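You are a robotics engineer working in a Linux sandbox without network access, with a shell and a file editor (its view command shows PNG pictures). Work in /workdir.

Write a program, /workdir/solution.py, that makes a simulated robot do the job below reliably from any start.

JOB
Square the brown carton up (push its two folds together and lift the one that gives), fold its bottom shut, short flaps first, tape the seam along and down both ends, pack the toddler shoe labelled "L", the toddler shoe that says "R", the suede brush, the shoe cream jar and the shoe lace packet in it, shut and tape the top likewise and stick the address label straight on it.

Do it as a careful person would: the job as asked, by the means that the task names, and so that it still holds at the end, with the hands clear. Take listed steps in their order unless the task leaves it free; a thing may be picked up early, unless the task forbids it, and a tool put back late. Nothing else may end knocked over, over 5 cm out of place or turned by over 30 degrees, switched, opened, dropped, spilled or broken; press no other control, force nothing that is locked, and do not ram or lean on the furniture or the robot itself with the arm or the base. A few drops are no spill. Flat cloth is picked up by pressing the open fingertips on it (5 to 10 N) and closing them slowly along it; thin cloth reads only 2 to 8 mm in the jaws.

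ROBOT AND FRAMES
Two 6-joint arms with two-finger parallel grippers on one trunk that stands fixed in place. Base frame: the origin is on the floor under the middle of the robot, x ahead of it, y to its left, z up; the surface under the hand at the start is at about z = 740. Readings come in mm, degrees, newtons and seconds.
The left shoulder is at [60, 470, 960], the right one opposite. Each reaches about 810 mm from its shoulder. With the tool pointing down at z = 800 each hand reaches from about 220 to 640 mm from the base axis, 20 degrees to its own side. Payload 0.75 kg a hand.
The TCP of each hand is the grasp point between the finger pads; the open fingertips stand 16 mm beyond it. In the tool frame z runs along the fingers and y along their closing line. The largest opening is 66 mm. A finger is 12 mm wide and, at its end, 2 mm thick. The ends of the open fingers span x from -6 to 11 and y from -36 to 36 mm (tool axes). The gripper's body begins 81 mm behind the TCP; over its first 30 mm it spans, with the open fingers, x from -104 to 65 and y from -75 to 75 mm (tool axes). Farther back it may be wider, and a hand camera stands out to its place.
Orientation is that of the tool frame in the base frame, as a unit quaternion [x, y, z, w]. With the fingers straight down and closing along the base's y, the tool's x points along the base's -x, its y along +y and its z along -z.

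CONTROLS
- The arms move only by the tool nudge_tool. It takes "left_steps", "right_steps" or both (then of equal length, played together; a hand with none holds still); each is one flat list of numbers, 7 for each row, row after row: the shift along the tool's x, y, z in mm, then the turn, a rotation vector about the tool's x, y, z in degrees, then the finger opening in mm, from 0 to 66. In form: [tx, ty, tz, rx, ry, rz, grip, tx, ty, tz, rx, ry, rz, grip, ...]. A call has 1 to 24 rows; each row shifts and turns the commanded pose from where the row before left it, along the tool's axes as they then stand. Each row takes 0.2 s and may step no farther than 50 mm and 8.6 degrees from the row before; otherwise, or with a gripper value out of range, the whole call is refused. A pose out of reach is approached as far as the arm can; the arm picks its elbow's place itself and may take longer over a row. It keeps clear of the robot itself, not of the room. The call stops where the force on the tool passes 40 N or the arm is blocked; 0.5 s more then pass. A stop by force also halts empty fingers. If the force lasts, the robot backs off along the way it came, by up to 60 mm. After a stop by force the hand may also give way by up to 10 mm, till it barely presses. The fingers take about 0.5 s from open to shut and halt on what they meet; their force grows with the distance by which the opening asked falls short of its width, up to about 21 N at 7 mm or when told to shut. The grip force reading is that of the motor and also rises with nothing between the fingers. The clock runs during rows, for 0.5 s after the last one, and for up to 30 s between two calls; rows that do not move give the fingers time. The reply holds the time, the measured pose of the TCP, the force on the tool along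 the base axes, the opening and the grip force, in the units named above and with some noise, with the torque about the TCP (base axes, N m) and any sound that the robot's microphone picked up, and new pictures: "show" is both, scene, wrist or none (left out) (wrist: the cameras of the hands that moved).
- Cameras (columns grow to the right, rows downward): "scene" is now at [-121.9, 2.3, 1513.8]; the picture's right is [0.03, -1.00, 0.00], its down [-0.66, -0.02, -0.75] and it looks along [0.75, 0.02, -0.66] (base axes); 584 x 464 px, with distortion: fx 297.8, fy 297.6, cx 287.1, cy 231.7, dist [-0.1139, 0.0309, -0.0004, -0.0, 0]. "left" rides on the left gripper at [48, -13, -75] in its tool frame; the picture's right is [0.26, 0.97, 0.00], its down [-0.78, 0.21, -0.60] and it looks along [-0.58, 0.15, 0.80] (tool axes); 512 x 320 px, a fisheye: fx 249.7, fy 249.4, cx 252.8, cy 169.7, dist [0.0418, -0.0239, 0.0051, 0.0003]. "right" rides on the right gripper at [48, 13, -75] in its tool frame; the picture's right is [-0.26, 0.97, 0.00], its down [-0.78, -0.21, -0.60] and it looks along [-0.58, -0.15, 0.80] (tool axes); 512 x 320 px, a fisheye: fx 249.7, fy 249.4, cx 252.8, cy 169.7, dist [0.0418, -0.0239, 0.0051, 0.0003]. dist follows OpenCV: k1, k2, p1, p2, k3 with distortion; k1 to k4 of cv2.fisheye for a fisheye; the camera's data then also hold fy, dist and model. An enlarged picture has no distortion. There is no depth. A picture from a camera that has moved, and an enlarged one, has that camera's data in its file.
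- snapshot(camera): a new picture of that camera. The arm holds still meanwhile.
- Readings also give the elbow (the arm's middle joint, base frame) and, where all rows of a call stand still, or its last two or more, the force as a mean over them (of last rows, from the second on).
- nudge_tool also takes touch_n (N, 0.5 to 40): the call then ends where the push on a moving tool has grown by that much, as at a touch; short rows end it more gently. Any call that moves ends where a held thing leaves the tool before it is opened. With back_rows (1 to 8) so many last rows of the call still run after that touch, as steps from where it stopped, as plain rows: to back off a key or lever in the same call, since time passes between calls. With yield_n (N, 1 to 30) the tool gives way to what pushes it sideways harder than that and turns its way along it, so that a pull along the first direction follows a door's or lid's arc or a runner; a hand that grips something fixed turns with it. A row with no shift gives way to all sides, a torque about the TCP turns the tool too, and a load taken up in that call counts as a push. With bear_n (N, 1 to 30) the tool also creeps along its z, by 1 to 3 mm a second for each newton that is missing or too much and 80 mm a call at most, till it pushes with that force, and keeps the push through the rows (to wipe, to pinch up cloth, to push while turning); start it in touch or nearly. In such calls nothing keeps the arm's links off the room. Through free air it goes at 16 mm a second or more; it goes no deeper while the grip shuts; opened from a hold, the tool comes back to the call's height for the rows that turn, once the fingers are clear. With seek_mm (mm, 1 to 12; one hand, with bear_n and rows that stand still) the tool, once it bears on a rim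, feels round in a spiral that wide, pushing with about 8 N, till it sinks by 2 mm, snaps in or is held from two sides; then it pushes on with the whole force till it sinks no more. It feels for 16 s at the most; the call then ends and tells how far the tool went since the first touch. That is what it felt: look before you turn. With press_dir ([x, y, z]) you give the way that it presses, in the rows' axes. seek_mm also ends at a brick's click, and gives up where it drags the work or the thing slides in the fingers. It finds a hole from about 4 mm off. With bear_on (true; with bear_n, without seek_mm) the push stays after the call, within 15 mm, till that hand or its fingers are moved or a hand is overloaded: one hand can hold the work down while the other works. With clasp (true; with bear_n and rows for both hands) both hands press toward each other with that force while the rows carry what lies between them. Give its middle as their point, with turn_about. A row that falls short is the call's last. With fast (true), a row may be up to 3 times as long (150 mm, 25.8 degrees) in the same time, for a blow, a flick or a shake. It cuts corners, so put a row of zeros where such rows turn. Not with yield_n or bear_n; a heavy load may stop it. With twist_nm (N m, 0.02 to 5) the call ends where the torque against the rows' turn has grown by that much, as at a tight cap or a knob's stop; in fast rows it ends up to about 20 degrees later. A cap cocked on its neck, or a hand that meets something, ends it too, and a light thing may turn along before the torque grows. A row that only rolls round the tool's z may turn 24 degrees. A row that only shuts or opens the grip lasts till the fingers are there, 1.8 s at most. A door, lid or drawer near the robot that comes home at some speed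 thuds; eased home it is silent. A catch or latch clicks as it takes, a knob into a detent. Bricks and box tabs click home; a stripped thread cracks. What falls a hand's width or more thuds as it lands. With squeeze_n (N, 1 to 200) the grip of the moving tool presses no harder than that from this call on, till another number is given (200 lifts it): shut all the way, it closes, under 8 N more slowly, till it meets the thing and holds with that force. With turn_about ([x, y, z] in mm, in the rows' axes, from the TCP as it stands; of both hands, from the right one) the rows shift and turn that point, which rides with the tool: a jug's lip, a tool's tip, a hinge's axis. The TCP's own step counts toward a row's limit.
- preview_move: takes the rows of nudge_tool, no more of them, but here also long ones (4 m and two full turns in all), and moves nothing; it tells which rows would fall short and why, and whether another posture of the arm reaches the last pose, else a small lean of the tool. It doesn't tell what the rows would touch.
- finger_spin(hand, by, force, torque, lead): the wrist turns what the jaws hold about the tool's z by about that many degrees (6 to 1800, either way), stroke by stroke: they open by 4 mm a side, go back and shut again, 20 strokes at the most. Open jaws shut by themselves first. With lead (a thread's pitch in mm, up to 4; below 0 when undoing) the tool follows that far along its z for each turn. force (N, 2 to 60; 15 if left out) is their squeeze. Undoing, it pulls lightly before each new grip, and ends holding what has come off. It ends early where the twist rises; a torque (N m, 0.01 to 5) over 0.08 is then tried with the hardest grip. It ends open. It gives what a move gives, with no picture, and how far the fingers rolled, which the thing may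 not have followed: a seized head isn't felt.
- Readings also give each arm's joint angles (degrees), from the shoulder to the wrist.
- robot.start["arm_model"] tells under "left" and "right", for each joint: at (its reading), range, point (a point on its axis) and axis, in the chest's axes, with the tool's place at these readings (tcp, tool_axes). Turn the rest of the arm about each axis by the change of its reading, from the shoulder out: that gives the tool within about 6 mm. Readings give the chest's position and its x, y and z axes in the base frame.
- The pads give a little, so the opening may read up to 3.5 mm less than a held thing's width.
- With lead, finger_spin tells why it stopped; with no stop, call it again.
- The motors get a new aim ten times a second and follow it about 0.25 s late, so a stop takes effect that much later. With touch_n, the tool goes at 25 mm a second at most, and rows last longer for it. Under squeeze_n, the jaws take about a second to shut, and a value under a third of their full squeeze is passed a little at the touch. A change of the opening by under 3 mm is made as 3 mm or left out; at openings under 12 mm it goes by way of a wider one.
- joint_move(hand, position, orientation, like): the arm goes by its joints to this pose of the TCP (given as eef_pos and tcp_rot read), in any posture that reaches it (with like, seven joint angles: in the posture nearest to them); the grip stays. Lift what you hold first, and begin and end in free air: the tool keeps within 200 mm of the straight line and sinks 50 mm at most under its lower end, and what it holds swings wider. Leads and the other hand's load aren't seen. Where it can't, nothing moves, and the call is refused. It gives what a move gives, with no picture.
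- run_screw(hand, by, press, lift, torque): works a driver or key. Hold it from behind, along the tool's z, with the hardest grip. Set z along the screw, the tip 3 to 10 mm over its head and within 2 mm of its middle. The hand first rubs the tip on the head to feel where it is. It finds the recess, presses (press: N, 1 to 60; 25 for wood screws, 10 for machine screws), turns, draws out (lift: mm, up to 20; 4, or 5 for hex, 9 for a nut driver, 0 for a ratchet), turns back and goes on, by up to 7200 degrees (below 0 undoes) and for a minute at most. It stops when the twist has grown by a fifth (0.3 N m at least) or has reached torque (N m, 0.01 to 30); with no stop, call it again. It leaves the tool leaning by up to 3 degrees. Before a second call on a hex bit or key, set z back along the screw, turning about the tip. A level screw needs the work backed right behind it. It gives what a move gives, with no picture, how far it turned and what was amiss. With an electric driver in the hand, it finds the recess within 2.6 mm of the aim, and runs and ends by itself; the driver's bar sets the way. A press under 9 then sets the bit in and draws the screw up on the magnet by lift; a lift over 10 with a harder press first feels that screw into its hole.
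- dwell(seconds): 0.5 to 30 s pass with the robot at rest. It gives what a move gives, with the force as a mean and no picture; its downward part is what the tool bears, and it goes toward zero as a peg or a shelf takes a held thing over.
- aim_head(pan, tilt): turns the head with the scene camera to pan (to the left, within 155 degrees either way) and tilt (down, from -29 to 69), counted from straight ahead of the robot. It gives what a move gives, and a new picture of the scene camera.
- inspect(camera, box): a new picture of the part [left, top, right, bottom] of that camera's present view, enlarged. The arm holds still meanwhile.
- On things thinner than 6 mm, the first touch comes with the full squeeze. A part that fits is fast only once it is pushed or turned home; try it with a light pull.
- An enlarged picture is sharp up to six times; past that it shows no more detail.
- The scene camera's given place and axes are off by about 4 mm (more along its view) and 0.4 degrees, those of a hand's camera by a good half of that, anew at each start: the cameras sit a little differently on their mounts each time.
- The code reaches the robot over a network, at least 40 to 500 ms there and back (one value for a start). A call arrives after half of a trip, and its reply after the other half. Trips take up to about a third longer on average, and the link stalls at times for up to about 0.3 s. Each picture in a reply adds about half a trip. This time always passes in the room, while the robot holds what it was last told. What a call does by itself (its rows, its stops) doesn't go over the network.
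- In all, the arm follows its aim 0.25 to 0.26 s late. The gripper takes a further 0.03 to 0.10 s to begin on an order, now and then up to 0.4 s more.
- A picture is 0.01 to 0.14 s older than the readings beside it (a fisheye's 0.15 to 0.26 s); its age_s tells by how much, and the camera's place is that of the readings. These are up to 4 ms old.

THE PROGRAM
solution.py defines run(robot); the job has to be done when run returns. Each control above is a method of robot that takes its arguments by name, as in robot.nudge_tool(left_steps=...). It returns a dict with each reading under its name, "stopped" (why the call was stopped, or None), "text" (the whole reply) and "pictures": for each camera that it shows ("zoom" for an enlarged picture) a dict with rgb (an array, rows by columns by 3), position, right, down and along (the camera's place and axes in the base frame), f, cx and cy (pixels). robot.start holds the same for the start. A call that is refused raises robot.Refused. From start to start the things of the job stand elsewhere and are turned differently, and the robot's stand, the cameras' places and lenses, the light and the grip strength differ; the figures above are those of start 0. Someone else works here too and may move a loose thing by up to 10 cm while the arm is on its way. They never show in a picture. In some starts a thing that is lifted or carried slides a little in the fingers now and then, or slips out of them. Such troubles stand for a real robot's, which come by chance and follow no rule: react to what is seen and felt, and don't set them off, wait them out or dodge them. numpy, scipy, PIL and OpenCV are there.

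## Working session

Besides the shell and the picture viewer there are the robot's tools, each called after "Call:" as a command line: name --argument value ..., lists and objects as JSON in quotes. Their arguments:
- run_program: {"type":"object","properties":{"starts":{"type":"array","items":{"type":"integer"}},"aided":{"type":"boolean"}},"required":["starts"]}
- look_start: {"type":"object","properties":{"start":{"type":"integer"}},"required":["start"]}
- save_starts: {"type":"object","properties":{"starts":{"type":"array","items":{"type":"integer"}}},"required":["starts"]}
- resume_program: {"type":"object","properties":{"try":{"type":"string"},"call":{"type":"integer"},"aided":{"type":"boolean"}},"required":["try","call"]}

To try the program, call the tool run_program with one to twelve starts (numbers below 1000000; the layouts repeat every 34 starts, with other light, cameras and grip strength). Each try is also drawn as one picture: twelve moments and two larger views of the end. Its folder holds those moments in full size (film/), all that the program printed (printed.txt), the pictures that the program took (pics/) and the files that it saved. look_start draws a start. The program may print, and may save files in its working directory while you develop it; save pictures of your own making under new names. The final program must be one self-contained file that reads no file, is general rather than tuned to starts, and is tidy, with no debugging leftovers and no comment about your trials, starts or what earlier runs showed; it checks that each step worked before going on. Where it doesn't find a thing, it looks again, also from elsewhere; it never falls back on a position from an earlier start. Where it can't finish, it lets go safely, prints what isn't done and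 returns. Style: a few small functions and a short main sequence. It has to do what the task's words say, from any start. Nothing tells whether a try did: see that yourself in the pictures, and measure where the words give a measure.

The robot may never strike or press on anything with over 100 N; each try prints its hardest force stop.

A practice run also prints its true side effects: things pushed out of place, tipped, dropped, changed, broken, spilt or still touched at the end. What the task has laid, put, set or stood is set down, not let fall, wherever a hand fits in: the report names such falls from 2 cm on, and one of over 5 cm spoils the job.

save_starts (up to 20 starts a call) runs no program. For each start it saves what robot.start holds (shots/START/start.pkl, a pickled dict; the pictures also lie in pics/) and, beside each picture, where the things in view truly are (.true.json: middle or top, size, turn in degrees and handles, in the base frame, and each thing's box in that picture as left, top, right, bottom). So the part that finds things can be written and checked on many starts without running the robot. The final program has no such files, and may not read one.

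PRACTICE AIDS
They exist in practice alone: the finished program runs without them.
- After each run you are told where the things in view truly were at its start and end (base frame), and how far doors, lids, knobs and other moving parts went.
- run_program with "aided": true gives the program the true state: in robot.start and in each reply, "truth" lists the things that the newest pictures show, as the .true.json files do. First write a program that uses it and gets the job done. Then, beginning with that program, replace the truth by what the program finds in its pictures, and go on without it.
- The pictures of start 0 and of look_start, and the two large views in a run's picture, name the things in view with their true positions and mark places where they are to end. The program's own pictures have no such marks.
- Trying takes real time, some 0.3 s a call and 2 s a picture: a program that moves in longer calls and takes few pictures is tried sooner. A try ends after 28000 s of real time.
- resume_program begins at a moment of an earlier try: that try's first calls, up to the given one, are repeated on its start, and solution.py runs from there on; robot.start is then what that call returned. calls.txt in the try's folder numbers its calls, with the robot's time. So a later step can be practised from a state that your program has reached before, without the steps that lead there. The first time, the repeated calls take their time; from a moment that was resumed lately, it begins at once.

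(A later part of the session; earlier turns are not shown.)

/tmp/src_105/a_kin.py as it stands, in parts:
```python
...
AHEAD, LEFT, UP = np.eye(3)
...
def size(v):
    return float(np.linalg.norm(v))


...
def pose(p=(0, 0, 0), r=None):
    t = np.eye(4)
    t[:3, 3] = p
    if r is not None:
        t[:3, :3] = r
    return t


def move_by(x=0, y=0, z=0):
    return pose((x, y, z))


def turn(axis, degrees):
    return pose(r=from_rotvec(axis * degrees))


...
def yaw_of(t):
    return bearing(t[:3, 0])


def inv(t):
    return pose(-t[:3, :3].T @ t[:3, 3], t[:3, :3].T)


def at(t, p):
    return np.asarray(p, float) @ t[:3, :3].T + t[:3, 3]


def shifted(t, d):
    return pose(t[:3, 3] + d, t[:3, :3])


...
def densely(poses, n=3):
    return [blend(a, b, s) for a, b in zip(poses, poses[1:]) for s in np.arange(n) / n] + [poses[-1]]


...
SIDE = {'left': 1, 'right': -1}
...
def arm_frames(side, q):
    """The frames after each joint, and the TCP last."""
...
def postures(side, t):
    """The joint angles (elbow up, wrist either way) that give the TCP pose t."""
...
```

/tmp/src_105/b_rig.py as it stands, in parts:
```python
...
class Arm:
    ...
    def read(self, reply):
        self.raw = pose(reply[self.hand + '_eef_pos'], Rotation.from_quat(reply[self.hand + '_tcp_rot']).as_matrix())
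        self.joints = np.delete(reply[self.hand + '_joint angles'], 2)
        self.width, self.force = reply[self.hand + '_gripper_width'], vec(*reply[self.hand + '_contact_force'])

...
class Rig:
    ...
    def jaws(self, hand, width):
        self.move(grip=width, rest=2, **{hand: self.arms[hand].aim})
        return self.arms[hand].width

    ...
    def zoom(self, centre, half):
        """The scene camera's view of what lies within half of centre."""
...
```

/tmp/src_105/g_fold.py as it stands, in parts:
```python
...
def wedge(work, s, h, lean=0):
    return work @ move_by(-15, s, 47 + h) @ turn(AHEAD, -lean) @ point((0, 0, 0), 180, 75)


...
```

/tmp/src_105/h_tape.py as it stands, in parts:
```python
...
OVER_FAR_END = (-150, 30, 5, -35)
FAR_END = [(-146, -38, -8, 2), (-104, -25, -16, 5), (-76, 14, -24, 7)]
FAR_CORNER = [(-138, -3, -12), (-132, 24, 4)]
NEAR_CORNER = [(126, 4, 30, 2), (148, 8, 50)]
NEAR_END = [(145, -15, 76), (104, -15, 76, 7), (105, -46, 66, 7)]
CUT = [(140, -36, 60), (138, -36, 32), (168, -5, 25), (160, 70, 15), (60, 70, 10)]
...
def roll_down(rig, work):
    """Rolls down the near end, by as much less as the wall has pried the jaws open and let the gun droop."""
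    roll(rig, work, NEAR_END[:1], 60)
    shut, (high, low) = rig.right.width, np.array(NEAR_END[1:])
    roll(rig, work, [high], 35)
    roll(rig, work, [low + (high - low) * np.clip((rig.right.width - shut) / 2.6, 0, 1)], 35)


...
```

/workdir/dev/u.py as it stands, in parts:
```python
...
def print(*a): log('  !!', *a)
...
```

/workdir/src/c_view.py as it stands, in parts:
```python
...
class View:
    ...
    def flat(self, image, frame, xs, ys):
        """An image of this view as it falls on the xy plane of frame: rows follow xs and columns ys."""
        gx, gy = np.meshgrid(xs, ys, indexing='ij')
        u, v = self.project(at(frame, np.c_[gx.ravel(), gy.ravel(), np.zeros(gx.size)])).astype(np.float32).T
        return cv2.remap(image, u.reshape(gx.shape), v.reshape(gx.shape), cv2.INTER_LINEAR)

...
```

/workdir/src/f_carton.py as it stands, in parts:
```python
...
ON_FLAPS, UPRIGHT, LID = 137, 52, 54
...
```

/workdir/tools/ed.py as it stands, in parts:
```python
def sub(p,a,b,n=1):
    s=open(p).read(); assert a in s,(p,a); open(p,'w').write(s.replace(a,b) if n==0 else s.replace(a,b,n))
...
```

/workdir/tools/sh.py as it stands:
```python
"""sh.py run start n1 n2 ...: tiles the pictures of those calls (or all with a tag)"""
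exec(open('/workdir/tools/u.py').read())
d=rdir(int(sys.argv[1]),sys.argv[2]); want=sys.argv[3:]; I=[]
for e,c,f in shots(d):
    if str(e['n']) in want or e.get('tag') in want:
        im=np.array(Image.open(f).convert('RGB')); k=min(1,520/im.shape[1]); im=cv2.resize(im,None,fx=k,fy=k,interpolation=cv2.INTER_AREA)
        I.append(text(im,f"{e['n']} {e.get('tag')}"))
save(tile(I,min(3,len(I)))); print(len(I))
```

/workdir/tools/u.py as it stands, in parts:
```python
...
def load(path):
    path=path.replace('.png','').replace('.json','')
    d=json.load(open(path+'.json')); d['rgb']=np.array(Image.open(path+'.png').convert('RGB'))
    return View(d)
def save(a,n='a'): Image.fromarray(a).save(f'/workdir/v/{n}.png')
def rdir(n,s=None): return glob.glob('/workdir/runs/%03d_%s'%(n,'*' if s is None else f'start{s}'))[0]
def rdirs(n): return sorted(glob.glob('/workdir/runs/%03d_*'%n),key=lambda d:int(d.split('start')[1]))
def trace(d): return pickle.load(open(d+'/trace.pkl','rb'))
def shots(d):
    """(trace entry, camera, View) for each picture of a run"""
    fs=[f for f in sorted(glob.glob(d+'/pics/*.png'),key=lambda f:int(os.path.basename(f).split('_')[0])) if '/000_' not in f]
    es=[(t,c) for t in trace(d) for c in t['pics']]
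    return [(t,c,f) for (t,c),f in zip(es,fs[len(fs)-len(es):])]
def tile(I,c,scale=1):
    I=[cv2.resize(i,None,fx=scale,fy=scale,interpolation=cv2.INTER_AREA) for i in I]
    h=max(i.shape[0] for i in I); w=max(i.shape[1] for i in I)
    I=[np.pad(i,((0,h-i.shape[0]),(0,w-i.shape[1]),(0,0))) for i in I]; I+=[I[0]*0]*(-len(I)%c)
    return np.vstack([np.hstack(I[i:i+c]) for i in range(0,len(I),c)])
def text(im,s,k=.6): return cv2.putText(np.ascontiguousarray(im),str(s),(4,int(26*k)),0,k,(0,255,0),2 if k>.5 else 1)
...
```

```bash
cd /workdir && cat dev/n1.py dev/n2.py; cat runs/103_start144/log.txt | cut -c1-170 | tail -22; cat runs/102_start144/log.txt | cut -c1-170 | tail -22
```

```text
class Enough(Exception): pass
def dev_roll2(rig, work, keys, *a, f=roll, **k):
    if keys == NEAR_CORNER: rig.wk = work; mark('corner'); raise Enough()
    f(rig, work, keys, *a, **k)
roll = dev_roll2
UNTIL = 'tape2'
def probe(g, keys, speed=35, pic=True):
    work = g.wk; HEARD.clear(); roll(g, work, keys, speed); a = g.right; rol = at(inv(g.hold), ROLLER); s = ''
    if pic:
        g.zoom(work[:3, 3], 300); T = {t['name']: t for t in fresh()}
        if 'red tape gun' in T: t = T['red tape gun']; s += ' gun %s t%s' % (at(inv(work), t['centre']) - at(inv(work), (a.tcp @ inv(g.hold))[:3, 3]), t['tilt'])
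        if 'brown carton' in T: t = T['brown carton']; s += ' box %s t%s' % (at(inv(work), t['centre']), t['tilt'])
    log('  ', keys[-1], HEARD[-1], 'w', a.width, 'dq1 %.2f' % (a.joints - a.q)[0], 'off', work[:3, :3].T @ (at(a.tcp, rol) - at(a.aim, rol)), s)
def dev_main(g):
    roll(g, g.wk, NEAR_CORNER, 60); check_hold(g); log(HEARD)
    trial(g)
['', '[6 0 -2 0]']
   (145, -19, 76)  w 21.8 dq1 -0.03 off [-2.9 -1.3 -0.7]  gun [-1.5  2.2 -2.4] t90 box [-86.8   3.   -1. ] t90
   (128, -19, 76, 7)  w 21.8 dq1 0.41 off [-2.4  3.8 -1.3]  gun [-2.1  2.2 -3. ] t90 box [-86.8   3.   -1. ] t90
   (120, -19, 76, 7)  w 22.4 dq1 0.76 off [-1.5  8.5 -2.5]  gun [-2.7  2.4 -5. ] t91 box [-86.8   3.   -1. ] t90
   (113, -19, 76, 7) (23) w 23.4 dq1 0.73 off [-1.3  8.1 -2.6]  gun [-5.   2.  -8.4] t92 box [-86.8   3.   -1. ] t90
   (106, -19, 76, 7) r(24) w 24.2 dq1 0.92 off [-0.8 10.5 -3.1]  gun [ -5.7   1.9 -11.3] t93 box [-86.8   3.   -1. ] t90
   (99, -19, 76, 7) (25) w 25.2 dq1 1.11 off [-0.4 12.6 -3. ]  gun [ -7.3   2.9 -13.2] t94 box [-86.8   3.   -1. ] t90
   (92, -19, 76, 7) (25) w 25.4 dq1 1.02 off [-0.8 11.5 -4. ]  gun [ -8.4   2.4 -13.3] t94 box [-87.4  -6.4  -1. ] t90
   (92, -25, 76, 7) (25) w 25.4 dq1 0.92 off [ 0.  11.   1.1]  gun [ -8.2   2.4 -13.8] t94 box [-87.4  -6.4  -1. ] t90
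   (92, -31, 76, 7) (25) w 25.4 dq1 0.92 off [ 0.2 10.7 -3.4]  gun [ -7.7   2.5 -14.3] t94 box [-87.4  -6.4  -1. ] t90
   (92, -37, 76, 7) (25) w 25.4 dq1 0.92 off [ 0.3 10.8 -5.1]  gun [ -7.8   2.4 -14.7] t94 box [-88.3  -6.9  -1. ] t90
   (92, -43, 76, 7) (26) w 25.5 dq1 0.92 off [-0.1 10.7 -4.2]  gun [ -7.6   2.3 -14.3] t94 box [-88.3  -6.9  -1. ] t90
== end call 196 t 327.7 real 93 cpu 0
   n ['look_closely'] gun (503 -247 6) moved 0 err [-1.   0.4  1. ]
== corner call 171 t 307.2 real 254 cpu 1
FAIL Enough() [('dev_main', 2284), ('attempt', 2106), ('tape_seam', 1984), ('roll_tape', 1510), ('dev_roll2', 2291)]
== end call 171 t 307.2 real 254 cpu 1
```

```bash
cd /workdir && cat > /tmp/ne2.py <<'E'
exec(open('/workdir/tools/u.py').read())
I=[]
for s in map(int,sys.argv[2:]):
    L=[(t,f) for t,c,f in shots(rdir(int(sys.argv[1]),s)) if c=='zoom' and t.get('tag')=='tape_on']
    for t,f in (L[0],L[-1]):
        v=load(f); v.pose=v.given@t['rig'][0]; C=t['carton'][1]; W=C['place']@C['attitude']
        face=W@move_by(0,123.5,LID)@turn(AHEAD,-90)
        im=v.flat(v.rgb,face,np.arange(60,-60,-.5),np.arange(-20,80,.5)).transpose(1,0,2).copy()
        for h in (0,20,40,60): im[int((h+20)*2),:30]=(255,0,0)
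        I.append(text(im,'%d %s'%(s,'B' if W[2,3]>840 else 'T')))
save(tile(I,4))
E
python3 /tmp/ne2.py 109 1019 1056 1050 1051
```

```text
(no output)
```

View /workdir/v/a.png

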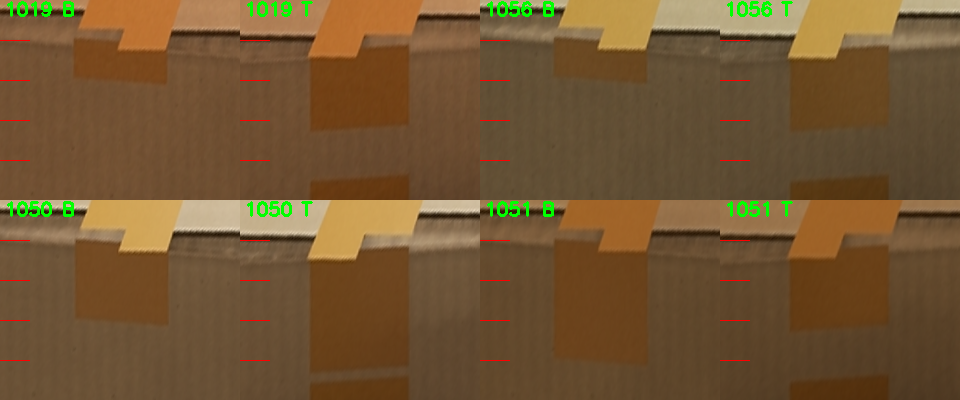

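```bash
cd /workdir; ls v | head -40; python3 - <<'E'
exec(open('/workdir/tools/u.py').read())
# any sharp view of the leaflet
for f in sorted(glob.glob('runs/00[1-4]_*/pics/*zoom.png'))[:14]: print(f,Image.open(f).size)
E
```

```text
a.png
b.png
c.png
cal1.pkl
cal66.pkl
cal69.pkl
leaflets.pkl
runs/004_start7/pics/005_zoom.png (584, 462)
runs/004_start7/pics/006_zoom.png (584, 462)
runs/004_start7/pics/007_zoom.png (584, 462)
runs/004_start7/pics/008_zoom.png (584, 462)
runs/004_start7/pics/009_zoom.png (584, 462)
runs/004_start7/pics/010_zoom.png (584, 462)
runs/004_start7/pics/011_zoom.png (584, 462)
runs/004_start7/pics/012_zoom.png (584, 462)
```

```bash
cd /workdir; python3 - <<'E'
exec(open('/workdir/tools/u.py').read())
fs=sorted(glob.glob('runs/00[1-9]_*/pics/*.png'))
fs=[f for f in fs if 'zoom' in f][:12]
save(tile([text(np.array(Image.open(f).convert('RGB')),f[5:]) for f in fs],4,.5))
E
```

```text
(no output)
```

View /workdir/v/a.png

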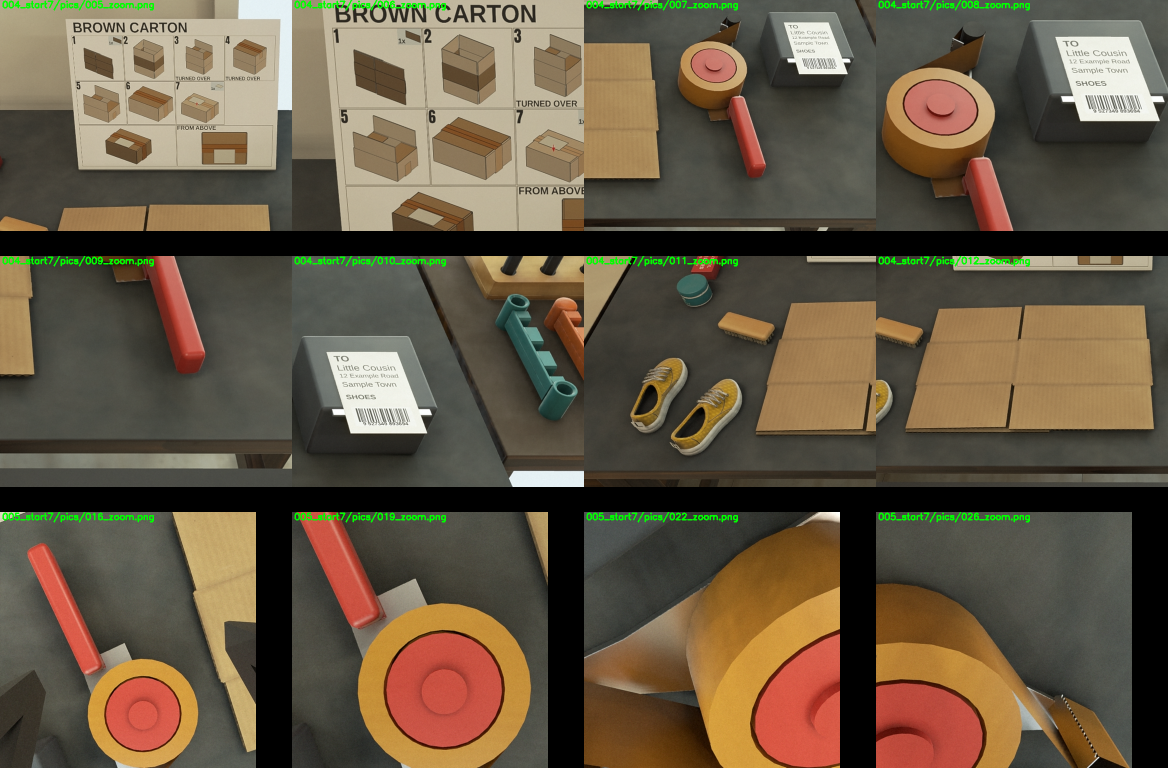

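```bash
cd /workdir && python3 - <<'E'
exec(open('tools/ed.py').read())
sub('src/h_tape.py','FAR_END = [(-146, -38, -8, 2), (-104, -25, -16, 5), (-76, 14, -24, 7)]','FAR_END = [(-146, -52, -8, 2), (-108, -45, -16, 5), (-96, -24, -19, 6), (-76, 14, -24, 7)]')
sub('src/h_tape.py','(105, -46, 66, 7)]','(93, -50, 66, 7)]')
sub('src/h_tape.py','"""Rolls down the near end, by as much less as the wall has pried the jaws open and let the gun droop."""','"""Rolls down the near end, following the carton as it gives way; by as much less as the wall has made the gun droop in the jaws."""')
E
cut -c1-170 runs/109_start1044/log.txt | sed -n '12,60p'; cat tools/tv.py | head -20; cat dev/n4.py
```

```text
   n ['look_closely'] gun (497 -275 -13) moved 2 err [-1.   1.6  1.1]
== room call 37 t 60.0 real 64 cpu 4
   > slide_flat (409 71 -8) (415 71 10)
   f ['slide_flat', 'unmoved'] a 0.72 (410 71 -8) moved 0 err [ 0.9  0.6 -0.4]
   f ['square_up', 'look_at_carton'] a 0.74 (413 73 9) moved 3 err [ 1.2 -0.1 -0.2]
   f ['lift_fold', 'unmoved'] a 0.81 (413 73 9) moved 0 err [ 1.3 -0.1 -0.3]
  !f ['lift_fold', 'opened'] a 0.48 (388 73 8) moved 24 err [-23.1  88.8  -0.9] [0 0 0 0] sh -78.9
  !! Trouble while trying to square the carton up: the folds do not give
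   f ['_run_code', 'look_at_carton'] a 0.77 (413 72 9) moved 0 err [ 1.3  0.1 -0.2]
   f ['lift_fold', 'unmoved'] a 0.80 (413 72 9) moved 0 err [ 1.3  0.1 -0.2]
  !f ['lift_fold', 'opened'] a 0.62 (406 78 14) moved 6 err [-11.   75.1   4.6] [0 0 0 0] sh -78.3
   #73 STOP ['attempt', 'square_up', 'lift_fold', 'move'] stopped in row 11 (right hand): the arm was blocked (hand on something outside); the commanded pose is now the m
  !! Trouble while trying to square the carton up: stopped in row 11 (right hand): the arm was blocked (hand on something outside); the commanded pose is now the measured
  !f ['_run_code', 'look_at_carton'] a 0.80 (425 93 13) moved 24 err [ 0.9  0.3 -0.7]
   f ['lift_fold', 'unmoved'] a 0.81 (425 93 13) moved 0 err [ 1.   0.4 -0.6]
  !f ['lift_fold', 'opened'] a 0.41 (435 93 16) moved 14 err [ 7.2 65.8  2.2] [0 0 0 0] sh -71.3
  !! Trouble while trying to square the carton up: the folds do not give
  !f ['_run_code', 'look_at_carton'] a 0.76 (431 72 14) moved 22 err [ 0.9 -0.1 -0.5]
   > slide_flat (431 72 14) (415 72 10)
   f ['slide_flat', 'unmoved'] a 0.75 (432 72 14) moved 0 err [ 1.  -0.3 -0.5]
   f ['square_up', 'look_at_carton'] a 0.71 (420 71 10) moved 11 err [ 0.7 -0.3  0.2]
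   f ['lift_fold', 'unmoved'] a 0.80 (420 71 10) moved 0 err [ 0.7 -0.3  0.1]
  !f ['lift_fold', 'opened'] a 0.42 (412 71 10) moved 11 err [-11.2  68.3  -0.1] [0 0 0 0] sh -70.2
  !! Trouble while trying to square the carton up: the folds do not give
   f ['_run_code', 'look_at_carton'] a 0.77 (423 64 10) moved 7 err [0.5 0.6 0.2]
   f ['lift_fold', 'unmoved'] a 0.78 (423 64 10) moved 0 err [0.7 0.6 0.2]
  !f ['lift_fold', 'opened'] a 0.62 (406 39 10) moved 37 err [-21.2  70.   -1.4] [0 0 0 0] sh -74.5
  !! Trouble while trying to square the carton up: the folds do not give
GAVE UP square
== end call 144 t 249.3 real 259 cpu 24
"""tv.py run start from to: calls with each moved hand's offset from its aim (calibrated-free), joint deviation and the truth"""
exec(open('/workdir/tools/u.py').read())
d=rdir(int(sys.argv[1]),sys.argv[2]); T=trace(d); a,b=map(int,sys.argv[3:5]); last=None
def fl(tr):
    o=[]
    for t in tr:
        if 'carton' in t['name'] and 'inside' not in t['name']:
            n=t['name'][13:].replace(' flap','').replace('back','K').replace('front','F').replace('left','L').replace('right','R').replace(' bottom','b').replace(' top','t').replace(' wall','w')
            if 'now' not in t: o.append('%s y%.0f t%s'%([int(x) for x in t['centre']],t['yaw'],t['tilt']))
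            elif abs(t['now'])>=1 and n not in('Kw','Rw'): o.append('%s=%.0f'%(n,t['now']))
    return ' '.join(sorted(o))
for e in T:
    if a<=e['n']<=b:
        s='%d %s %s'%(e['n'],e['name'][:5],'/'.join(x for x in e['at'] if x not in('move','dev_main') and not x.startswith('st_'))[-22:]); r=e['r']
        for h,side in SIDE.items():
            if h+'_eef_pos' in r and (last is None or e['n']==a or size(e['q'][h]-last['q'][h])>1e-6 or r['stopped']):
                q=np.delete(r[h+'_joint angles'],2); off=(arm_frames(side,q)[-1]-arm_frames(side,e['q'][h])[-1])[:3,3]
                s+=' |%s %s off %s F %s q3 %d q5 %d'%(h[0],e['aim'][h][:3,3].astype(int),off.round().astype(int),np.round(r[h+'_contact_force']).astype(int),q[2],q[4])
        print(s.replace('[ ','[').replace('  ',' ').replace('  ',' '),fl(r.get('truth',[])) if e['pics'] else '',r.get('heard') or '',(r.get('stopped') or '')[:90])
    last=e
def opened(rig, flat, a):
    rig.zoom(flat[:3, 3], 270); T = {t['name'][13:]: t for t in fresh() if t['name'].startswith('brown carton')}
    r = rig.right; RES.append('%s/%s y%d' % (T.get('left wall', {}).get('now'), T.get('', {}).get('tilt'), (r.tcp - r.aim)[1, 3])); return False
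RES = []
def unmoved(rig): pass
def dev_main(g):
    attempt(g, '', survey); g.work = choose_work_place(g, ON_FLAPS, USUAL[:2, 3], lambda work: shutting_eases(g, work))
    for h in (-2, -4, -6, -8, 0, 2):
        try:
            g.zoom(g.carton.place[:3, 3], 270); T = {t['name'][13:]: t for t in fresh() if t['name'].startswith('brown carton')}
            if '' in T: g.carton.place = spot(*T['']['centre'][:2], T['']['yaw'] + 90); note_carton(g, g.carton)
            goal = choose_flat_place(g, g.carton.place, g.work)
            if goal is not g.carton.place:
                slide_flat(g, g.carton.place, goal); look_at_carton(g)
            lift_fold(g, g.carton.place, h)
        except Trouble as e: log('R', h, RES, str(e)[:30]); RES.clear(); withdraw(g)
```

View /workdir/runs/109_start1044/film.png

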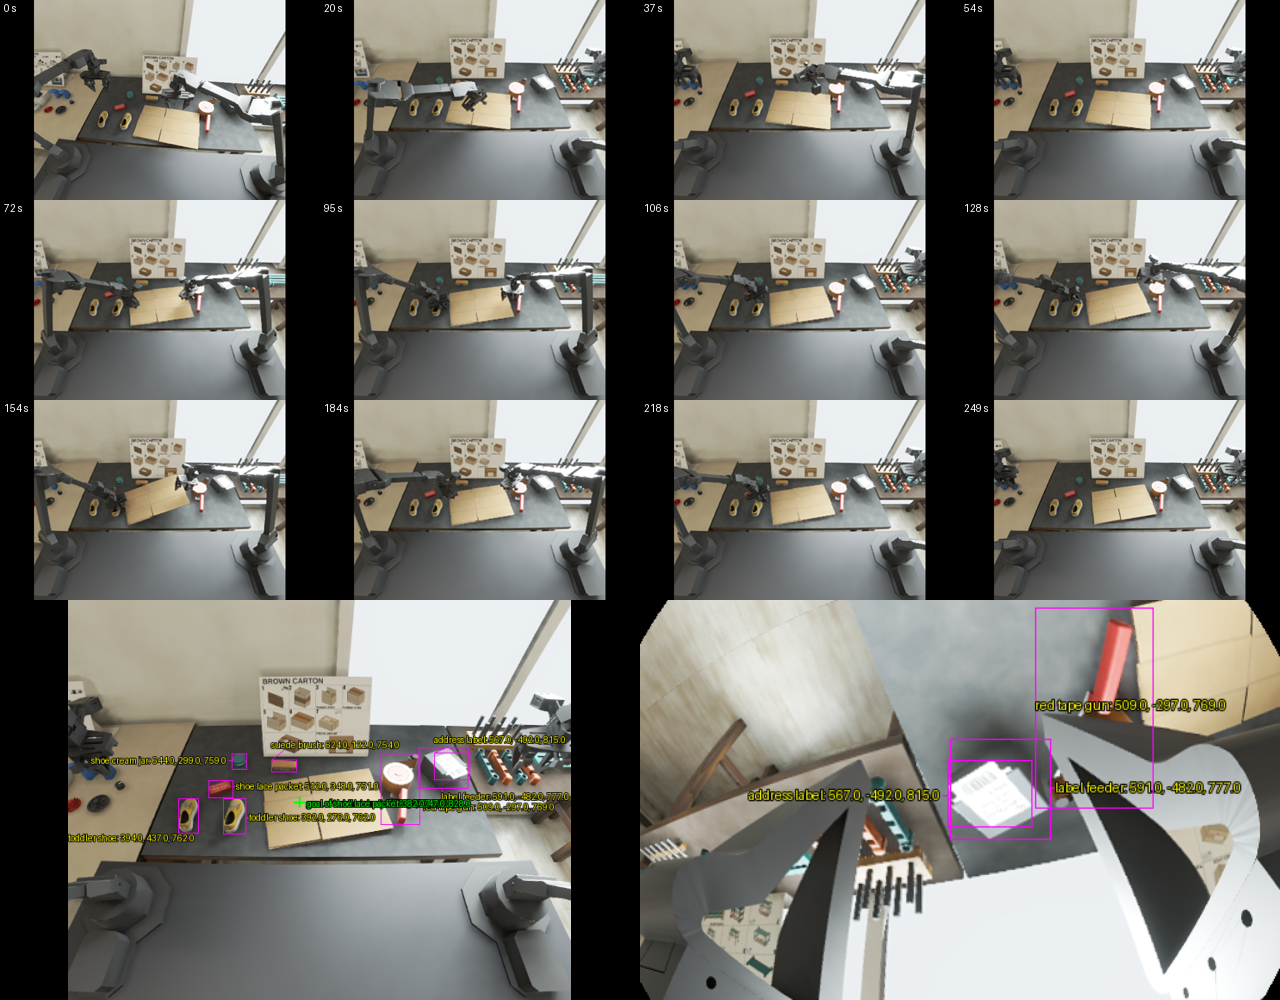

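```bash
cd /workdir && cat > /tmp/sq.py <<'E'
"""sq.py runs: lift_fold states (right fingertip in the true flat frame)"""
exec(open('/workdir/tools/u.py').read())
for run in sys.argv[1:]:
  for d in (rdirs(int(run)) if '_' not in run else [rdir(*map(int,run.split('_')))]):
    T=trace(d)
    for i,e in enumerate(T):
        if 'unmoved' in e['at'] and 'lift_fold' in T[min(i+1,len(T)-1)]['at']:
            F=e['carton'][1]['place']; j=i+1
            while j<len(T) and T[j]['name']=='nudge_tool' and 'lift_fold' in T[j]['at']+['lift_fold'*('settle' in T[j]['at'])]: j+=1
            if j>=len(T) or 'opened' not in T[j]['at']: continue
            S=[x for x in T[i+1:j] if 'settle' not in x['at']]; out=[]
            def tcp(x,h):
                z,s=e['rig'][1][h][:2]; r=x['r']; q=np.delete(r[h+'_joint angles'],2)
                return shifted(arm_frames(SIDE[h],q+z)[-1],s)@inv(arm_frames(SIDE[h],q)[-1])@pose(r[h+'_eef_pos'],Rotation.from_quat(r[h+'_tcp_rot']).as_matrix())
            for x in S[1:3]:
                out.append('R %4.0f %4.1f (aim %4.0f %4.1f) L %4.0f %4.1f'%(*at(inv(F)@tcp(x,'right'),(0,-30,16))[1:],*at(inv(F)@x['aim']['right'],(0,-30,16))[1:],*at(inv(F)@tcp(x,'left'),(0,0,16))[1:]))
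            W={t['name'][13:]:t for t in T[j]['r'].get('truth',[])}
            ok=len([x for x in T[j+1:j+2] if len(x['at']) and 'lift_fold' in x['at']]) and T[j+1]['aim']['right'][2,3]>850
            print(os.path.basename(d)[9:].rjust(5),'ok ' if ok else 'NO ',' | '.join(out),W.get('left wall',{}).get('now'),W.get('',{}).get('tilt'),'| %d %d %d'%(F[0,3],F[1,3],yaw_of(F)),'w',S[2]['r']['right_gripper_width'])
E
python3 /tmp/sq.py 109 101 100 99; grep R runs/105_*/log.txt | cut -c1-110
```

```text
  146 ok  R -307  0.2 (aim -307 -3.0) L  130  1.0 | R -278  7.7 (aim -272  7.7) L  131  1.3 28.5 0 | 440 0 0 w 60.6
 1003 ok  R -306  0.2 (aim -307 -3.0) L  129  0.5 | R -279  7.2 (aim -272  7.6) L  131  0.9 28.5 0 | 484 167 7 w 60.7
 1019 NO  R -307 -0.7 (aim -307 -3.0) L  129  0.4 | R -279  5.5 (aim -272  6.8) L  130  1.0 2.0 0 | 442 100 0 w 60.6
 1019 NO  R -309 -0.4 (aim -307 -3.0) L  131  0.7 | R -277  4.0 (aim -272  5.1) L  131  1.2 2.0 0 | 404 83 0 w 60.6
 1019 ok  R -307 -0.4 (aim -307 -3.0) L  130  0.8 | R -278  8.2 (aim -272  8.6) L  131  1.2 28.8 0 | 407 95 0 w 60.6
 1021 ok  R -307  0.5 (aim -307 -3.0) L  131  1.8 | R -280  8.6 (aim -272  8.0) L  131  1.8 29.0 0 | 436 32 4 w 61.0
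 1044 NO  R -306  4.5 (aim -307 -3.0) L  132  0.8 | R -271 14.3 (aim -272 12.1) L  130  1.4 2.0 0 | 413 73 8 w 60.1
 1044 ok  R -305 -0.4 (aim -307 -3.0) L  130  0.9 | R -279  3.9 (aim -272  5.2) L  131  1.4 2.0 0 | 413 72 8 w 60.8
 1044 NO  R -309 -1.1 (aim -307 -3.0) L  130  1.0 | R -280  3.9 (aim -272  7.9) L  130  1.8 2.0 0 | 425 93 13 w 60.5
 1044 NO  R -306 -1.2 (aim -307 -3.0) L  131  0.9 | R -278  3.1 (aim -272  3.0) L  132  1.9 2.0 0 | 420 71 10 w 60.5
 1044 NO  R -306 -1.1 (aim -307 -3.0) L  131  1.0 | R -273 10.3 (aim -272  9.8) L  130  1.8 2.0 0 | 423 64 10 w 59.8
 1050 ok  R -306 -0.6 (aim -307 -3.0) L  129  0.2 | R -280  6.7 (aim -272  6.9) L  129  0.4 28.9 0 | 442 100 0 w 60.8
 1051 ok  R -307  0.1 (aim -307 -3.0) L  131  2.5 | R -277  7.7 (aim -272  7.5) L  133  3.6 28.6 0 | 427 102 -3 w 60.8
 1056 ok  R -308  0.1 (aim -307 -3.0) L  130  0.2 | R -277  5.2 (aim -272  7.5) L  132  0.8 29.2 0 | 381 72 1 w 60.4
  136 ok  R -307  0.5 (aim -307 -3.0) L  130  1.3 | R -278  9.3 (aim -272 10.6) L  132  1.3 None None | 460 92 -7 w 61.1
  137 ok  R -308  1.1 (aim -307 -3.0) L  130  1.5 | R -280 10.7 (aim -272 11.2) L  132  1.3 None None | 435 41 4 w 60.9
  139 ok  R -306  1.3 (aim -307 -3.0) L  131  0.6 | R -279 11.6 (aim -272 11.4) L  131  1.0 None None | 423 59 4 w 61.2
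  140 NO  R -308  0.1 (aim -307 -3.0) L  132  0.3 | R -272 10.2 (aim -272 10.1) L  131  1.1 None None | 413 37 9 w 59.9
  140 NO  R -307  0.3 (aim -307 -3.0) L  130  0.3 | R -272 11.1 (aim -272 11.7) L  129  0.7 None None | 416 27 9 w 59.9
  140 ok  R -309  0.3 (aim -307 -3.0) L  131  0.1 | R -278  8.5 (aim -272  8.8) L  132  0.3 None None | 417 24 9 w 60.9
  142 ok  R -307 -1.7 (aim -307 -3.0) L  130  1.9 | R -276  7.0 (aim -272  8.3) L  132  2.5 None None | 387 21 -1 w 60.9
  144 ok  R -307 -0.1 (aim -307 -3.0) L  132  0.3 | R -277  9.9 (aim -272 10.0) L  132  0.9 None None | 434 131 4 w 60.6
  146 NO  R -305  1.8 (aim -307 -3.0) L  131  1.6 | R -272 13.6 (aim -272 11.9) L  130  2.6 None None | 440 0 0 w 60.1
  147 ok  R -306 -0.5 (aim -307 -3.0) L  131  0.8 | R -278 10.3 (aim -272  9.6) L  132  1.0 None None | 490 150 0 w 60.9
  149 ok  R -307 -0.7 (aim -307 -3.0) L  130 -0.1 | R -278  9.9 (aim -272  9.2) L  131  0.6 None None | 443 149 0 w 60.8
  151 NO  R -308  1.2 (aim -307 -3.0) L  130  0.1 | R -275 11.8 (aim -272 11.1) L  129  0.6 None None | 420 74 15 w 60.0
  151 NO  R -308  1.2 (aim -307 -3.0) L  132 -0.3 | R -275 15.2 (aim -272 12.7) L  132 -0.1 None None | 424 64 14 w 60.0
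  151 ok  R -306  1.0 (aim -307 -3.0) L  131 -0.4 | R -280 10.7 (aim -272  9.7) L  130  0.7 None None | 424 64 14 w 60.6
   96 ok  R -309 -0.2 (aim -307 -3.0) L  131  1.6 | R -276  8.0 (aim -272  9.5) L  134  1.9 29.6 0 | 475 173 -9 w 60.5
  131 ok  R -307 -1.3 (aim -307 -3.0) L  131  1.6 | R -276  9.1 (aim -272  8.6) L  133  1.7 28.2 0 | 406 192 0 w 60.5
  131 ok  R -308 -1.0 (aim -307 -3.0) L  130  1.2 | R -279  6.0 (aim -272  7.6) L  131  1.6 30.6 0 | 399 222 0 w 61.1
   39 ok  R -303 -0.6 (aim -307 -3.0) L  130  1.5 | R -278  8.8 (aim -272  9.6) L  131  1.7 29.4 0 | 439 202 0 w 60.8
   53 ok  R -307  0.9 (aim -307 -3.0) L  131 -1.0 | R -277  8.9 (aim -272 10.8) L  132 -1.0 29.0 0 | 429 -12 -9 w 60.7
   62 ok  R -309 -1.2 (aim -307 -3.0) L  130  1.4 | R -277  8.9 (aim -272  8.7) L  131  2.3 28.6 0 | 424 200 0 w 61.0
   73 ok  R -308 -1.2 (aim -307 -3.0) L  131  0.9 | R -279  8.6 (aim -272  8.6) L  131  0.9 29.3 0 | 441 202 0 w 61.2
   86 ok  R -308  1.4 (aim -307 -3.0) L  131 -0.3 | R -276  9.7 (aim -272 11.5) L  134  0.1 29.5 0 | 445 4 -11 w 60.5
   97 ok  R -308 -0.2 (aim -307 -3.0) L  130  1.4 | R -280  9.3 (aim -272  9.8) L  129  1.7 28.8 0 | 404 210 0 w 60.8
runs/105_start140/log.txt:R -2 ['28.7/0 y-7'] the folds do not give
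runs/105_start140/log.txt:R -4 ['30.4/0 y-5'] the folds do not give
runs/105_start140/log.txt:R -6 ['22.0/5 y-4'] the folds do not give
runs/105_start140/log.txt:R -8 ['24.9/4 y-4'] the folds do not give
runs/105_start140/log.txt:R 0 ['28.7/0 y-6'] the folds do not give
runs/105_start140/log.txt:R 2 ['2.1/0 y0'] the folds do not give
runs/105_start142/log.txt:R -2 ['28.4/0 y-6'] the folds do not give
runs/105_start142/log.txt:R -4 ['23.0/5 y-4'] the folds do not give
runs/105_start142/log.txt:R -6 ['18.8/7 y-2'] the folds do not give
runs/105_start142/log.txt:R -8 ['22.4/5 y-2'] the folds do not give
runs/105_start142/log.txt:R 0 ['30.6/0 y-5'] the folds do not give
runs/105_start142/log.txt:R 2 ['5.5/0 y0'] the folds do not give
runs/105_start146/log.txt:R -2 ['28.7/1 y-6'] the folds do not give
runs/105_start146/log.txt:R -4 [] stopped in row 3 (left hand): 
runs/105_start146/log.txt:R -6 ['31.6/1 y-4'] the folds do not give
runs/105_start146/log.txt:R -8 ['30.8/0 y-4'] the folds do not give
runs/105_start146/log.txt:R 0 ['32.6/1 y-4'] the folds do not give
runs/105_start146/log.txt:R 2 ['29.9/0 y-6'] the folds do not give
runs/105_start151/log.txt:R -2 ['2.0/0 y-2'] the folds do not give
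runs/105_start151/log.txt:R -4 ['25.6/3 y-12'] the folds do not give
runs/105_start151/log.txt:R -6 ['30.3/1 y-9'] the folds do not give
runs/105_start151/log.txt:R -8 ['25.1/2 y-7'] the folds do not give
runs/105_start151/log.txt:R 0 ['29.2/0 y-9'] the folds do not give
runs/105_start151/log.txt:R 2 ['30.3/0 y-8'] the folds do not give
```

```bash
cd /workdir && grep -h "'opened'" runs/099_*/log.txt runs/10[019]_*/log.txt | sed -E 's/.* a ([0-9.]+) .* sh (.*)/\1\/\2/' | sort | tr '\n' ' '; echo; grep -n -A14 "== pack4" runs/109_start1003/log.txt | cut -c1-150; grep -n -A28 "== pack4" runs/109_start1021/log.txt | cut -c1-250
```

```text
0.41/-71.3 0.42/-70.2 0.43/-50.3 0.45/-71.4 0.48/-78.9 0.51/-80.4 0.51/-81.0 0.51/-81.2 0.54/-70.7 0.59/-73.8 0.62/-74.5 0.62/-78.3 0.83/-61.3 0.83/-62.7 0.84/-63.0 0.85/-61.8 0.86/-62.2 0.88/-59.9 0.88/-61.6 0.89/-61.3 0.89/-61.8 0.89/-61.8 0.89/-62.1 0.89/-62.3 0.91/-61.4 0.91/-62.5 0.92/-61.5 0.92/-61.9 0.93/-61.1 0.93/-61.4 0.93/-61.9 0.93/-62.3 0.94/-61.1 0.94/-61.4 0.94/-61.5 0.95/-61.4 0.98/-62.6 
150:== pack4 call 506 t 1020.8 real 1132 cpu 61
151-   f ['pack_one', 'look_at_carton'] a 0.84 (392 -10 63) moved 0 err [0.  2.3 0.2] [0 0 0 0] sh 2.4
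152-   n ['take_stock'] brush (713 225 63) moved 0 err [-1.4  0.5 -3.4]
153-   > draw_in brush
154-  !! Trouble while trying to pack the fifth thing: the brush is not where it was
155-   f ['_run_code', 'look_at_carton'] a 0.84 (392 -10 63) moved 0 err [0.  2.4 0.3] [0 0 0 0] sh 2.4
156-   f ['pack_one', 'look_at_carton'] a 0.83 (392 -10 63) moved 0 err [0.1 2.1 0.2] [0 0 0 0] sh 2.4
157-   n ['take_stock'] brush (712 224 63) new err [-1.   0.2 -3.1]
158-   > draw_in brush
159-  !! Trouble while trying to pack the fifth thing: the brush is not where it was
160-   f ['_run_code', 'look_at_carton'] a 0.84 (391 -9 63) moved 0 err [-0.   2.7  0.3] [0 0 0 0] sh 2.3
161-   f ['pack_one', 'look_at_carton'] a 0.83 (391 -9 63) moved 0 err [0.  2.6 0.3] [0 0 0 0] sh 2.3
162-   n ['take_stock'] brush (712 224 63) new err [-1.   0.1 -3. ]
163-   > draw_in brush
164-  !! Trouble while trying to pack the fifth thing: the brush is not where it was
137:== pack4 call 476 t 960.4 real 1079 cpu 48
138-   f ['pack_one', 'look_at_carton'] a 0.89 (391 -8 63) moved 0 err [ 1.3 -0.4  0.2] [0 0 0 0] sh 2.0
139-   n ['take_stock'] jar (690 318 -6) moved 0 err [-3.  -0.3 -0. ]
140-   > draw_in jar
141-   n ['look_closely'] jar (687 317 -3) moved 3 err [ 0.5 -0.2 -0. ]
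142-   n ['take_stock'] jar (634 401 0) new err [-3.3  0.1 -0. ]
143-   > pick jar (634 401 0) 5
144-  !n ['look_closely'] jar (714 353 -8) moved 93 err [-3.2  0.9 -0. ]
145-  !! Trouble while trying to pack the fifth thing: the jar is not where it was
146-   f ['_run_code', 'look_at_carton'] a 0.89 (391 -8 63) moved 0 err [ 1.2 -0.4  0.2] [0 0 0 0] sh 2.0
147-   f ['pack_one', 'look_at_carton'] a 0.88 (391 -8 63) moved 0 err [ 1.2 -0.4  0.2] [0 0 0 0] sh 2.0
148-   n ['take_stock'] jar (715 354 5) moved 2 err [-5.2 -0.6 -0. ]
149-   > draw_in jar
150-   n ['look_closely'] jar (712 351 -6) moved 4 err [-1.   1.3 -0. ]
151-   n ['take_stock'] jar (613 343 4) new err [-3.  -0.5 -0. ]
152-   > pick jar (613 343 4) 5
153-   n ['look_closely'] jar (611 343 6) moved 2 err [-1.1 -1.1 -0. ]
154-   f ['pack_one', 'unmoved'] a 0.85 (392 -8 63) moved 0 err [ 1.3 -1.3  0.2] [0 0 0 0] sh 2.2
155-   in box [(' shoe', 33, -51, -23, 0), (' shoe', -33, -49, -23, 0), ('brush', -64, 65, -31, 0), ('m jar', -2, 52, -26, 0), ('acket', 56, 70, -34, 0)]
156-== pack5 call 533 t 1054.2 real 1153 cpu 53
157-   f ['sink_shorts', 'unmoved'] a 0.85 (390 -8 63) moved 0 err [1.  0.6 0.3] [0 0 0 0] sh 1.8
158-   f ['confirm_flaps', 'confirm'] a 0.72 (391 -8 63) moved 0 err [ 0.9 -0.6  0.2] [0 0 0 0] sh 2.0
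159-   f ['confirm_flaps', 'confirm'] a 0.81 (390 -8 63) moved 0 err [0.7 0.6 0.2] [ 0 68  0 75] sh 1.7
160-== shorts2 call 551 t 1091.2 real 1185 cpu 56
161-   f ['fold_right_long', 'unmoved'] a 0.78 (391 -8 63) moved 0 err [0.7 0.2 0.1] [ 0 68  0 75] sh 1.8
162-   #564 STOP ['attempt', 'fold_first_long', 'fold_right_long', 'move'] stopped in row 6 (left hand): the force on the tool passed its limit at 40 N (the readings are from after the stop); the commanded pose is now the mea
163-  !! Trouble while trying to fold a long flap of the top: stopped in row 6 (left hand): the force on the tool passed its limit at 40 N (the readings are from after the stop); the commanded pose is now the measured one
164-   f ['_run_code', 'look_at_carton'] a 0.69 (397 -12 62) moved 7 err [ 0.9 -0.2  0.4] [ 0 68  0 75] sh 1.9
165-   f ['fold_right_long', 'unmoved'] a 0.65 (397 -12 63) moved 0 err [ 1.  -0.1  0.5] [ 0 68  0 75] sh 1.9
```

```bash
cd /workdir && python3 tools/tv.py 109 1021 559 565 | cut -c1-230; python3 tools/tv.py 109 1021 580 584 | cut -c1-230;  python3 tools/tv.py 109 1021 646 648 | cut -c1-230; for s in 1019 1050 146; do python3 - $s <<'E'
exec(open('/workdir/tools/u.py').read())
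T=trace(rdir(109,sys.argv[1]))
for i,e in enumerate(T):
    if e['at'][-2:]==['fold_right_long','move'] and T[i-1]['at'][-2:]!=['fold_right_long','move'] and 'settle' in T[i-1]['at'] and size(e['q']['left']-T[i-1]['q']['left'])>.1:
        print(sys.argv[1],e['n'],e['aim']['left'][:3,3],e['r']['left_contact_force'],T[i-1]['r']['left_contact_force'],e['q']['left'],(np.delete(e['r']['left_joint angles'],2)-e['q']['left']))
E
done; python3 tools/sh.py 109 1003 $(grep -c . /dev/null) look_closely
```

```text
559 nudge t_long/fold_right_long |l [385 -18 820] off [1 -2 4] F [1 -1 7] q3 50 q5 70 |r [422 -208 987] off [-2 0 -3] F [-2 0 1] q3 116 q5 -72   
560 nudge t_long/fold_right_long |r [424 -119 951] off [0 -2 -1] F [-6 -4 2] q3 110 q5 -64   
561 nudge fold_right_long/settle   
562 nudge t_long/fold_right_long |r [452 -64 897] off [3 3 17] F [-8 -5 12] q3 95 q5 -53   
563 nudge g/fold_right_long/jaws   
564 nudge t_long/fold_right_long |l [388 204 1002] off [ -5 -212 -172] F [-8 8 -1] q3 52 q5 71 |r [452 -64 897] off [0 7 15] F [0 1 2] q3 95 q5 -52   stopped in row 6 (left hand): the force on the tool passed its limit at 40 N (th
565 nudge attempt/withdraw |l [386 -1 903] off [1 -2 16] F [-2 2 -5] q3 47 q5 81   
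580 nudge fold_right_long/settle |l [392 -22 820] off [2 0 1] F [1 -2 5] q3 46 q5 72 |r [430 -123 951] off [2 1 0] F [-2 -1 2] q3 109 q5 66   
581 nudge t_long/fold_right_long |r [458 -69 897] off [2 -4 3] F [-10 -11 6] q3 95 q5 54   
582 nudge g/fold_right_long/jaws   
583 nudge t_long/fold_right_long |l [398 200 1002] off [-10 -208 -183] F [-6 7 -1] q3 47 q5 75 |r [458 -69 897] off [2 1 4] F [0 0 1] q3 95 q5 54   stopped in row 6 (left hand): the force on the tool passed its limit at 40 N (the 
584 nudge attempt/withdraw |l [393 -1 892] off [-2 4 -37] F [6 -7 2] q3 42 q5 84 |r [458 -69 897] off [4 1 10] F [0 0 1] q3 95 q5 54   stopped in row 6 (left hand): the arm was blocked (hand on something outside); the command
646 nudge t_long/fold_right_long |l [387 -19 820] off [5 2 0] F [-2 5 4] q3 50 q5 70 |r [454 -64 897] off [1 -3 2] F [-9 -10 5] q3 94 q5 -53   
647 nudge g/fold_right_long/jaws   
648 nudge t_long/fold_right_long |l [386 203 1002] off [ -4 -208 -187] F [-7 9 0] q3 51 q5 73 |r [454 -64 897] off [1 3 4] F [0 0 1] q3 94 q5 -53   stopped in row 5 (left hand): the force on the tool passed its limit at 40 N (the 
1019 599 [395.6 -18.4 820.5] [1.3, -2.4, 5.2] [-3.2, 4.6, 2.4] [ 51.   52.6  52.9  16.   66.5 -71. ] [ 0.   0.3 -0.9  0.3  0.2  0.1]
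1050 121 [365.7 -17.7 905.5] [1.0, -1.8, 7.1] [-7.7, 10.9, -1.1] [ 52.3  43.4  53.7  17.   76.4 -61.4] [-0.1  0.4 -1.4  0.1  0.8 -0.1]
1050 376 [383.3 -16.2 820.5] [-0.3, -1.0, 5.7] [-9.9, 11.9, 0.9] [ 50.8  50.9  56.1  18.   67.2 -66. ] [ 0.   0.4 -1.2  0.1  0.8  0.1]
146 565 [387.1 -21.1 820.5] [2.0, -2.7, 0.9] [-5.5, 5.7, 6.2] [ 52.5  52.7  53.1  12.7  67.2 -66.8] [-0.1  0.9 -0.6 -0.1  0.3  0.2]
16
```

```bash
cd /workdir && cp v/a.png v/b.png; python3 - <<'E'
exec(open('/workdir/tools/u.py').read())
for s in (1021,1019,1050,146,1056,1051):
    T=trace(rdir(109,s)); k=0
    for i,e in enumerate(T):
        if e.get('tag')=='carton_view' and e['step']=='long2' and 'unmoved' in e['at'] and k<1:
            k+=1; c=e['carton'][1]; W=c['place']@c['attitude']; z,sh=e['rig'][1]['left'][:2]
            way=densely([wedge(W,0,-34),wedge(W,0,15),wedge(W,10,60,14),wedge(W,90,150,30)],2)
            print(s,z,[int(postures(1,shifted(t,-sh))[0][2]-z[2]) for t in way])
T=trace(rdir(109,1021))
for e in T:
    if e['n'] in (564,583,584,598): print(e['r']['stopped'],e['r']['left_joint angles'],e['r'].get('heard'))
E
grep -n "^56[3-5]\|^58[3-4]" runs/109_start1021/calls.txt | cut -c1-200
```

```text
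1021 [-0.5  0.1 -0.4  1.6 -0.8 -0.8] [51, 49, 47, 59, 68, 84, 95]
1019 [ 0.5 -0.1  0.1 -1.3  2.2  0.6] [52, 51, 49, 60, 69, 85, 96]
1050 [ 0.6  0.   0.2 -3.1  0.1 -5.5] [56, 54, 52, 63, 72, 87, 97]
146 [-0.5  0.  -0.1  1.5  0.3  1.3] [53, 51, 49, 60, 69, 83, 93]
1056 [ 0.4  0.2 -0.7 -0.6 -1.1 -3. ] [49, 48, 45, 58, 67, 83, 95]
1051 [ 0.2  0.2 -0.2  0.5  1.8 -1.4] [60, 58, 56, 67, 75, 89, 99]
stopped in row 6 (left hand): the force on the tool passed its limit at 40 N (the readings are from after the stop); the commanded pose is now the measured one [52.2, 51.9, 0.0, 52.8, 11.3, 71.8, -67.2] None
stopped in row 6 (left hand): the force on the tool passed its limit at 40 N (the readings are from after the stop); the commanded pose is now the measured one [51.7, 55.5, 0.0, 47.9, 11.2, 75.3, -68.0] None
stopped in row 6 (left hand): the arm was blocked (hand on something outside); the commanded pose is now the measured one [50.5, 54.6, 0.0, 42.3, 11.1, 84.7, -66.8] None
stopped in row 5 (right hand): the force on the tool passed its limit at 42 N (the readings are from after the stop); the commanded pose is now the measured one [24.1, 59.2, 0.0, 71.1, 75.9, 84.3, -129.1] None
563:563 1117.9 s nudge_tool
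564:564 1119.8 s nudge_tool
565:565 1121.7 s nudge_tool
583:583 1160.8 s nudge_tool
584:584 1163.1 s nudge_tool
```

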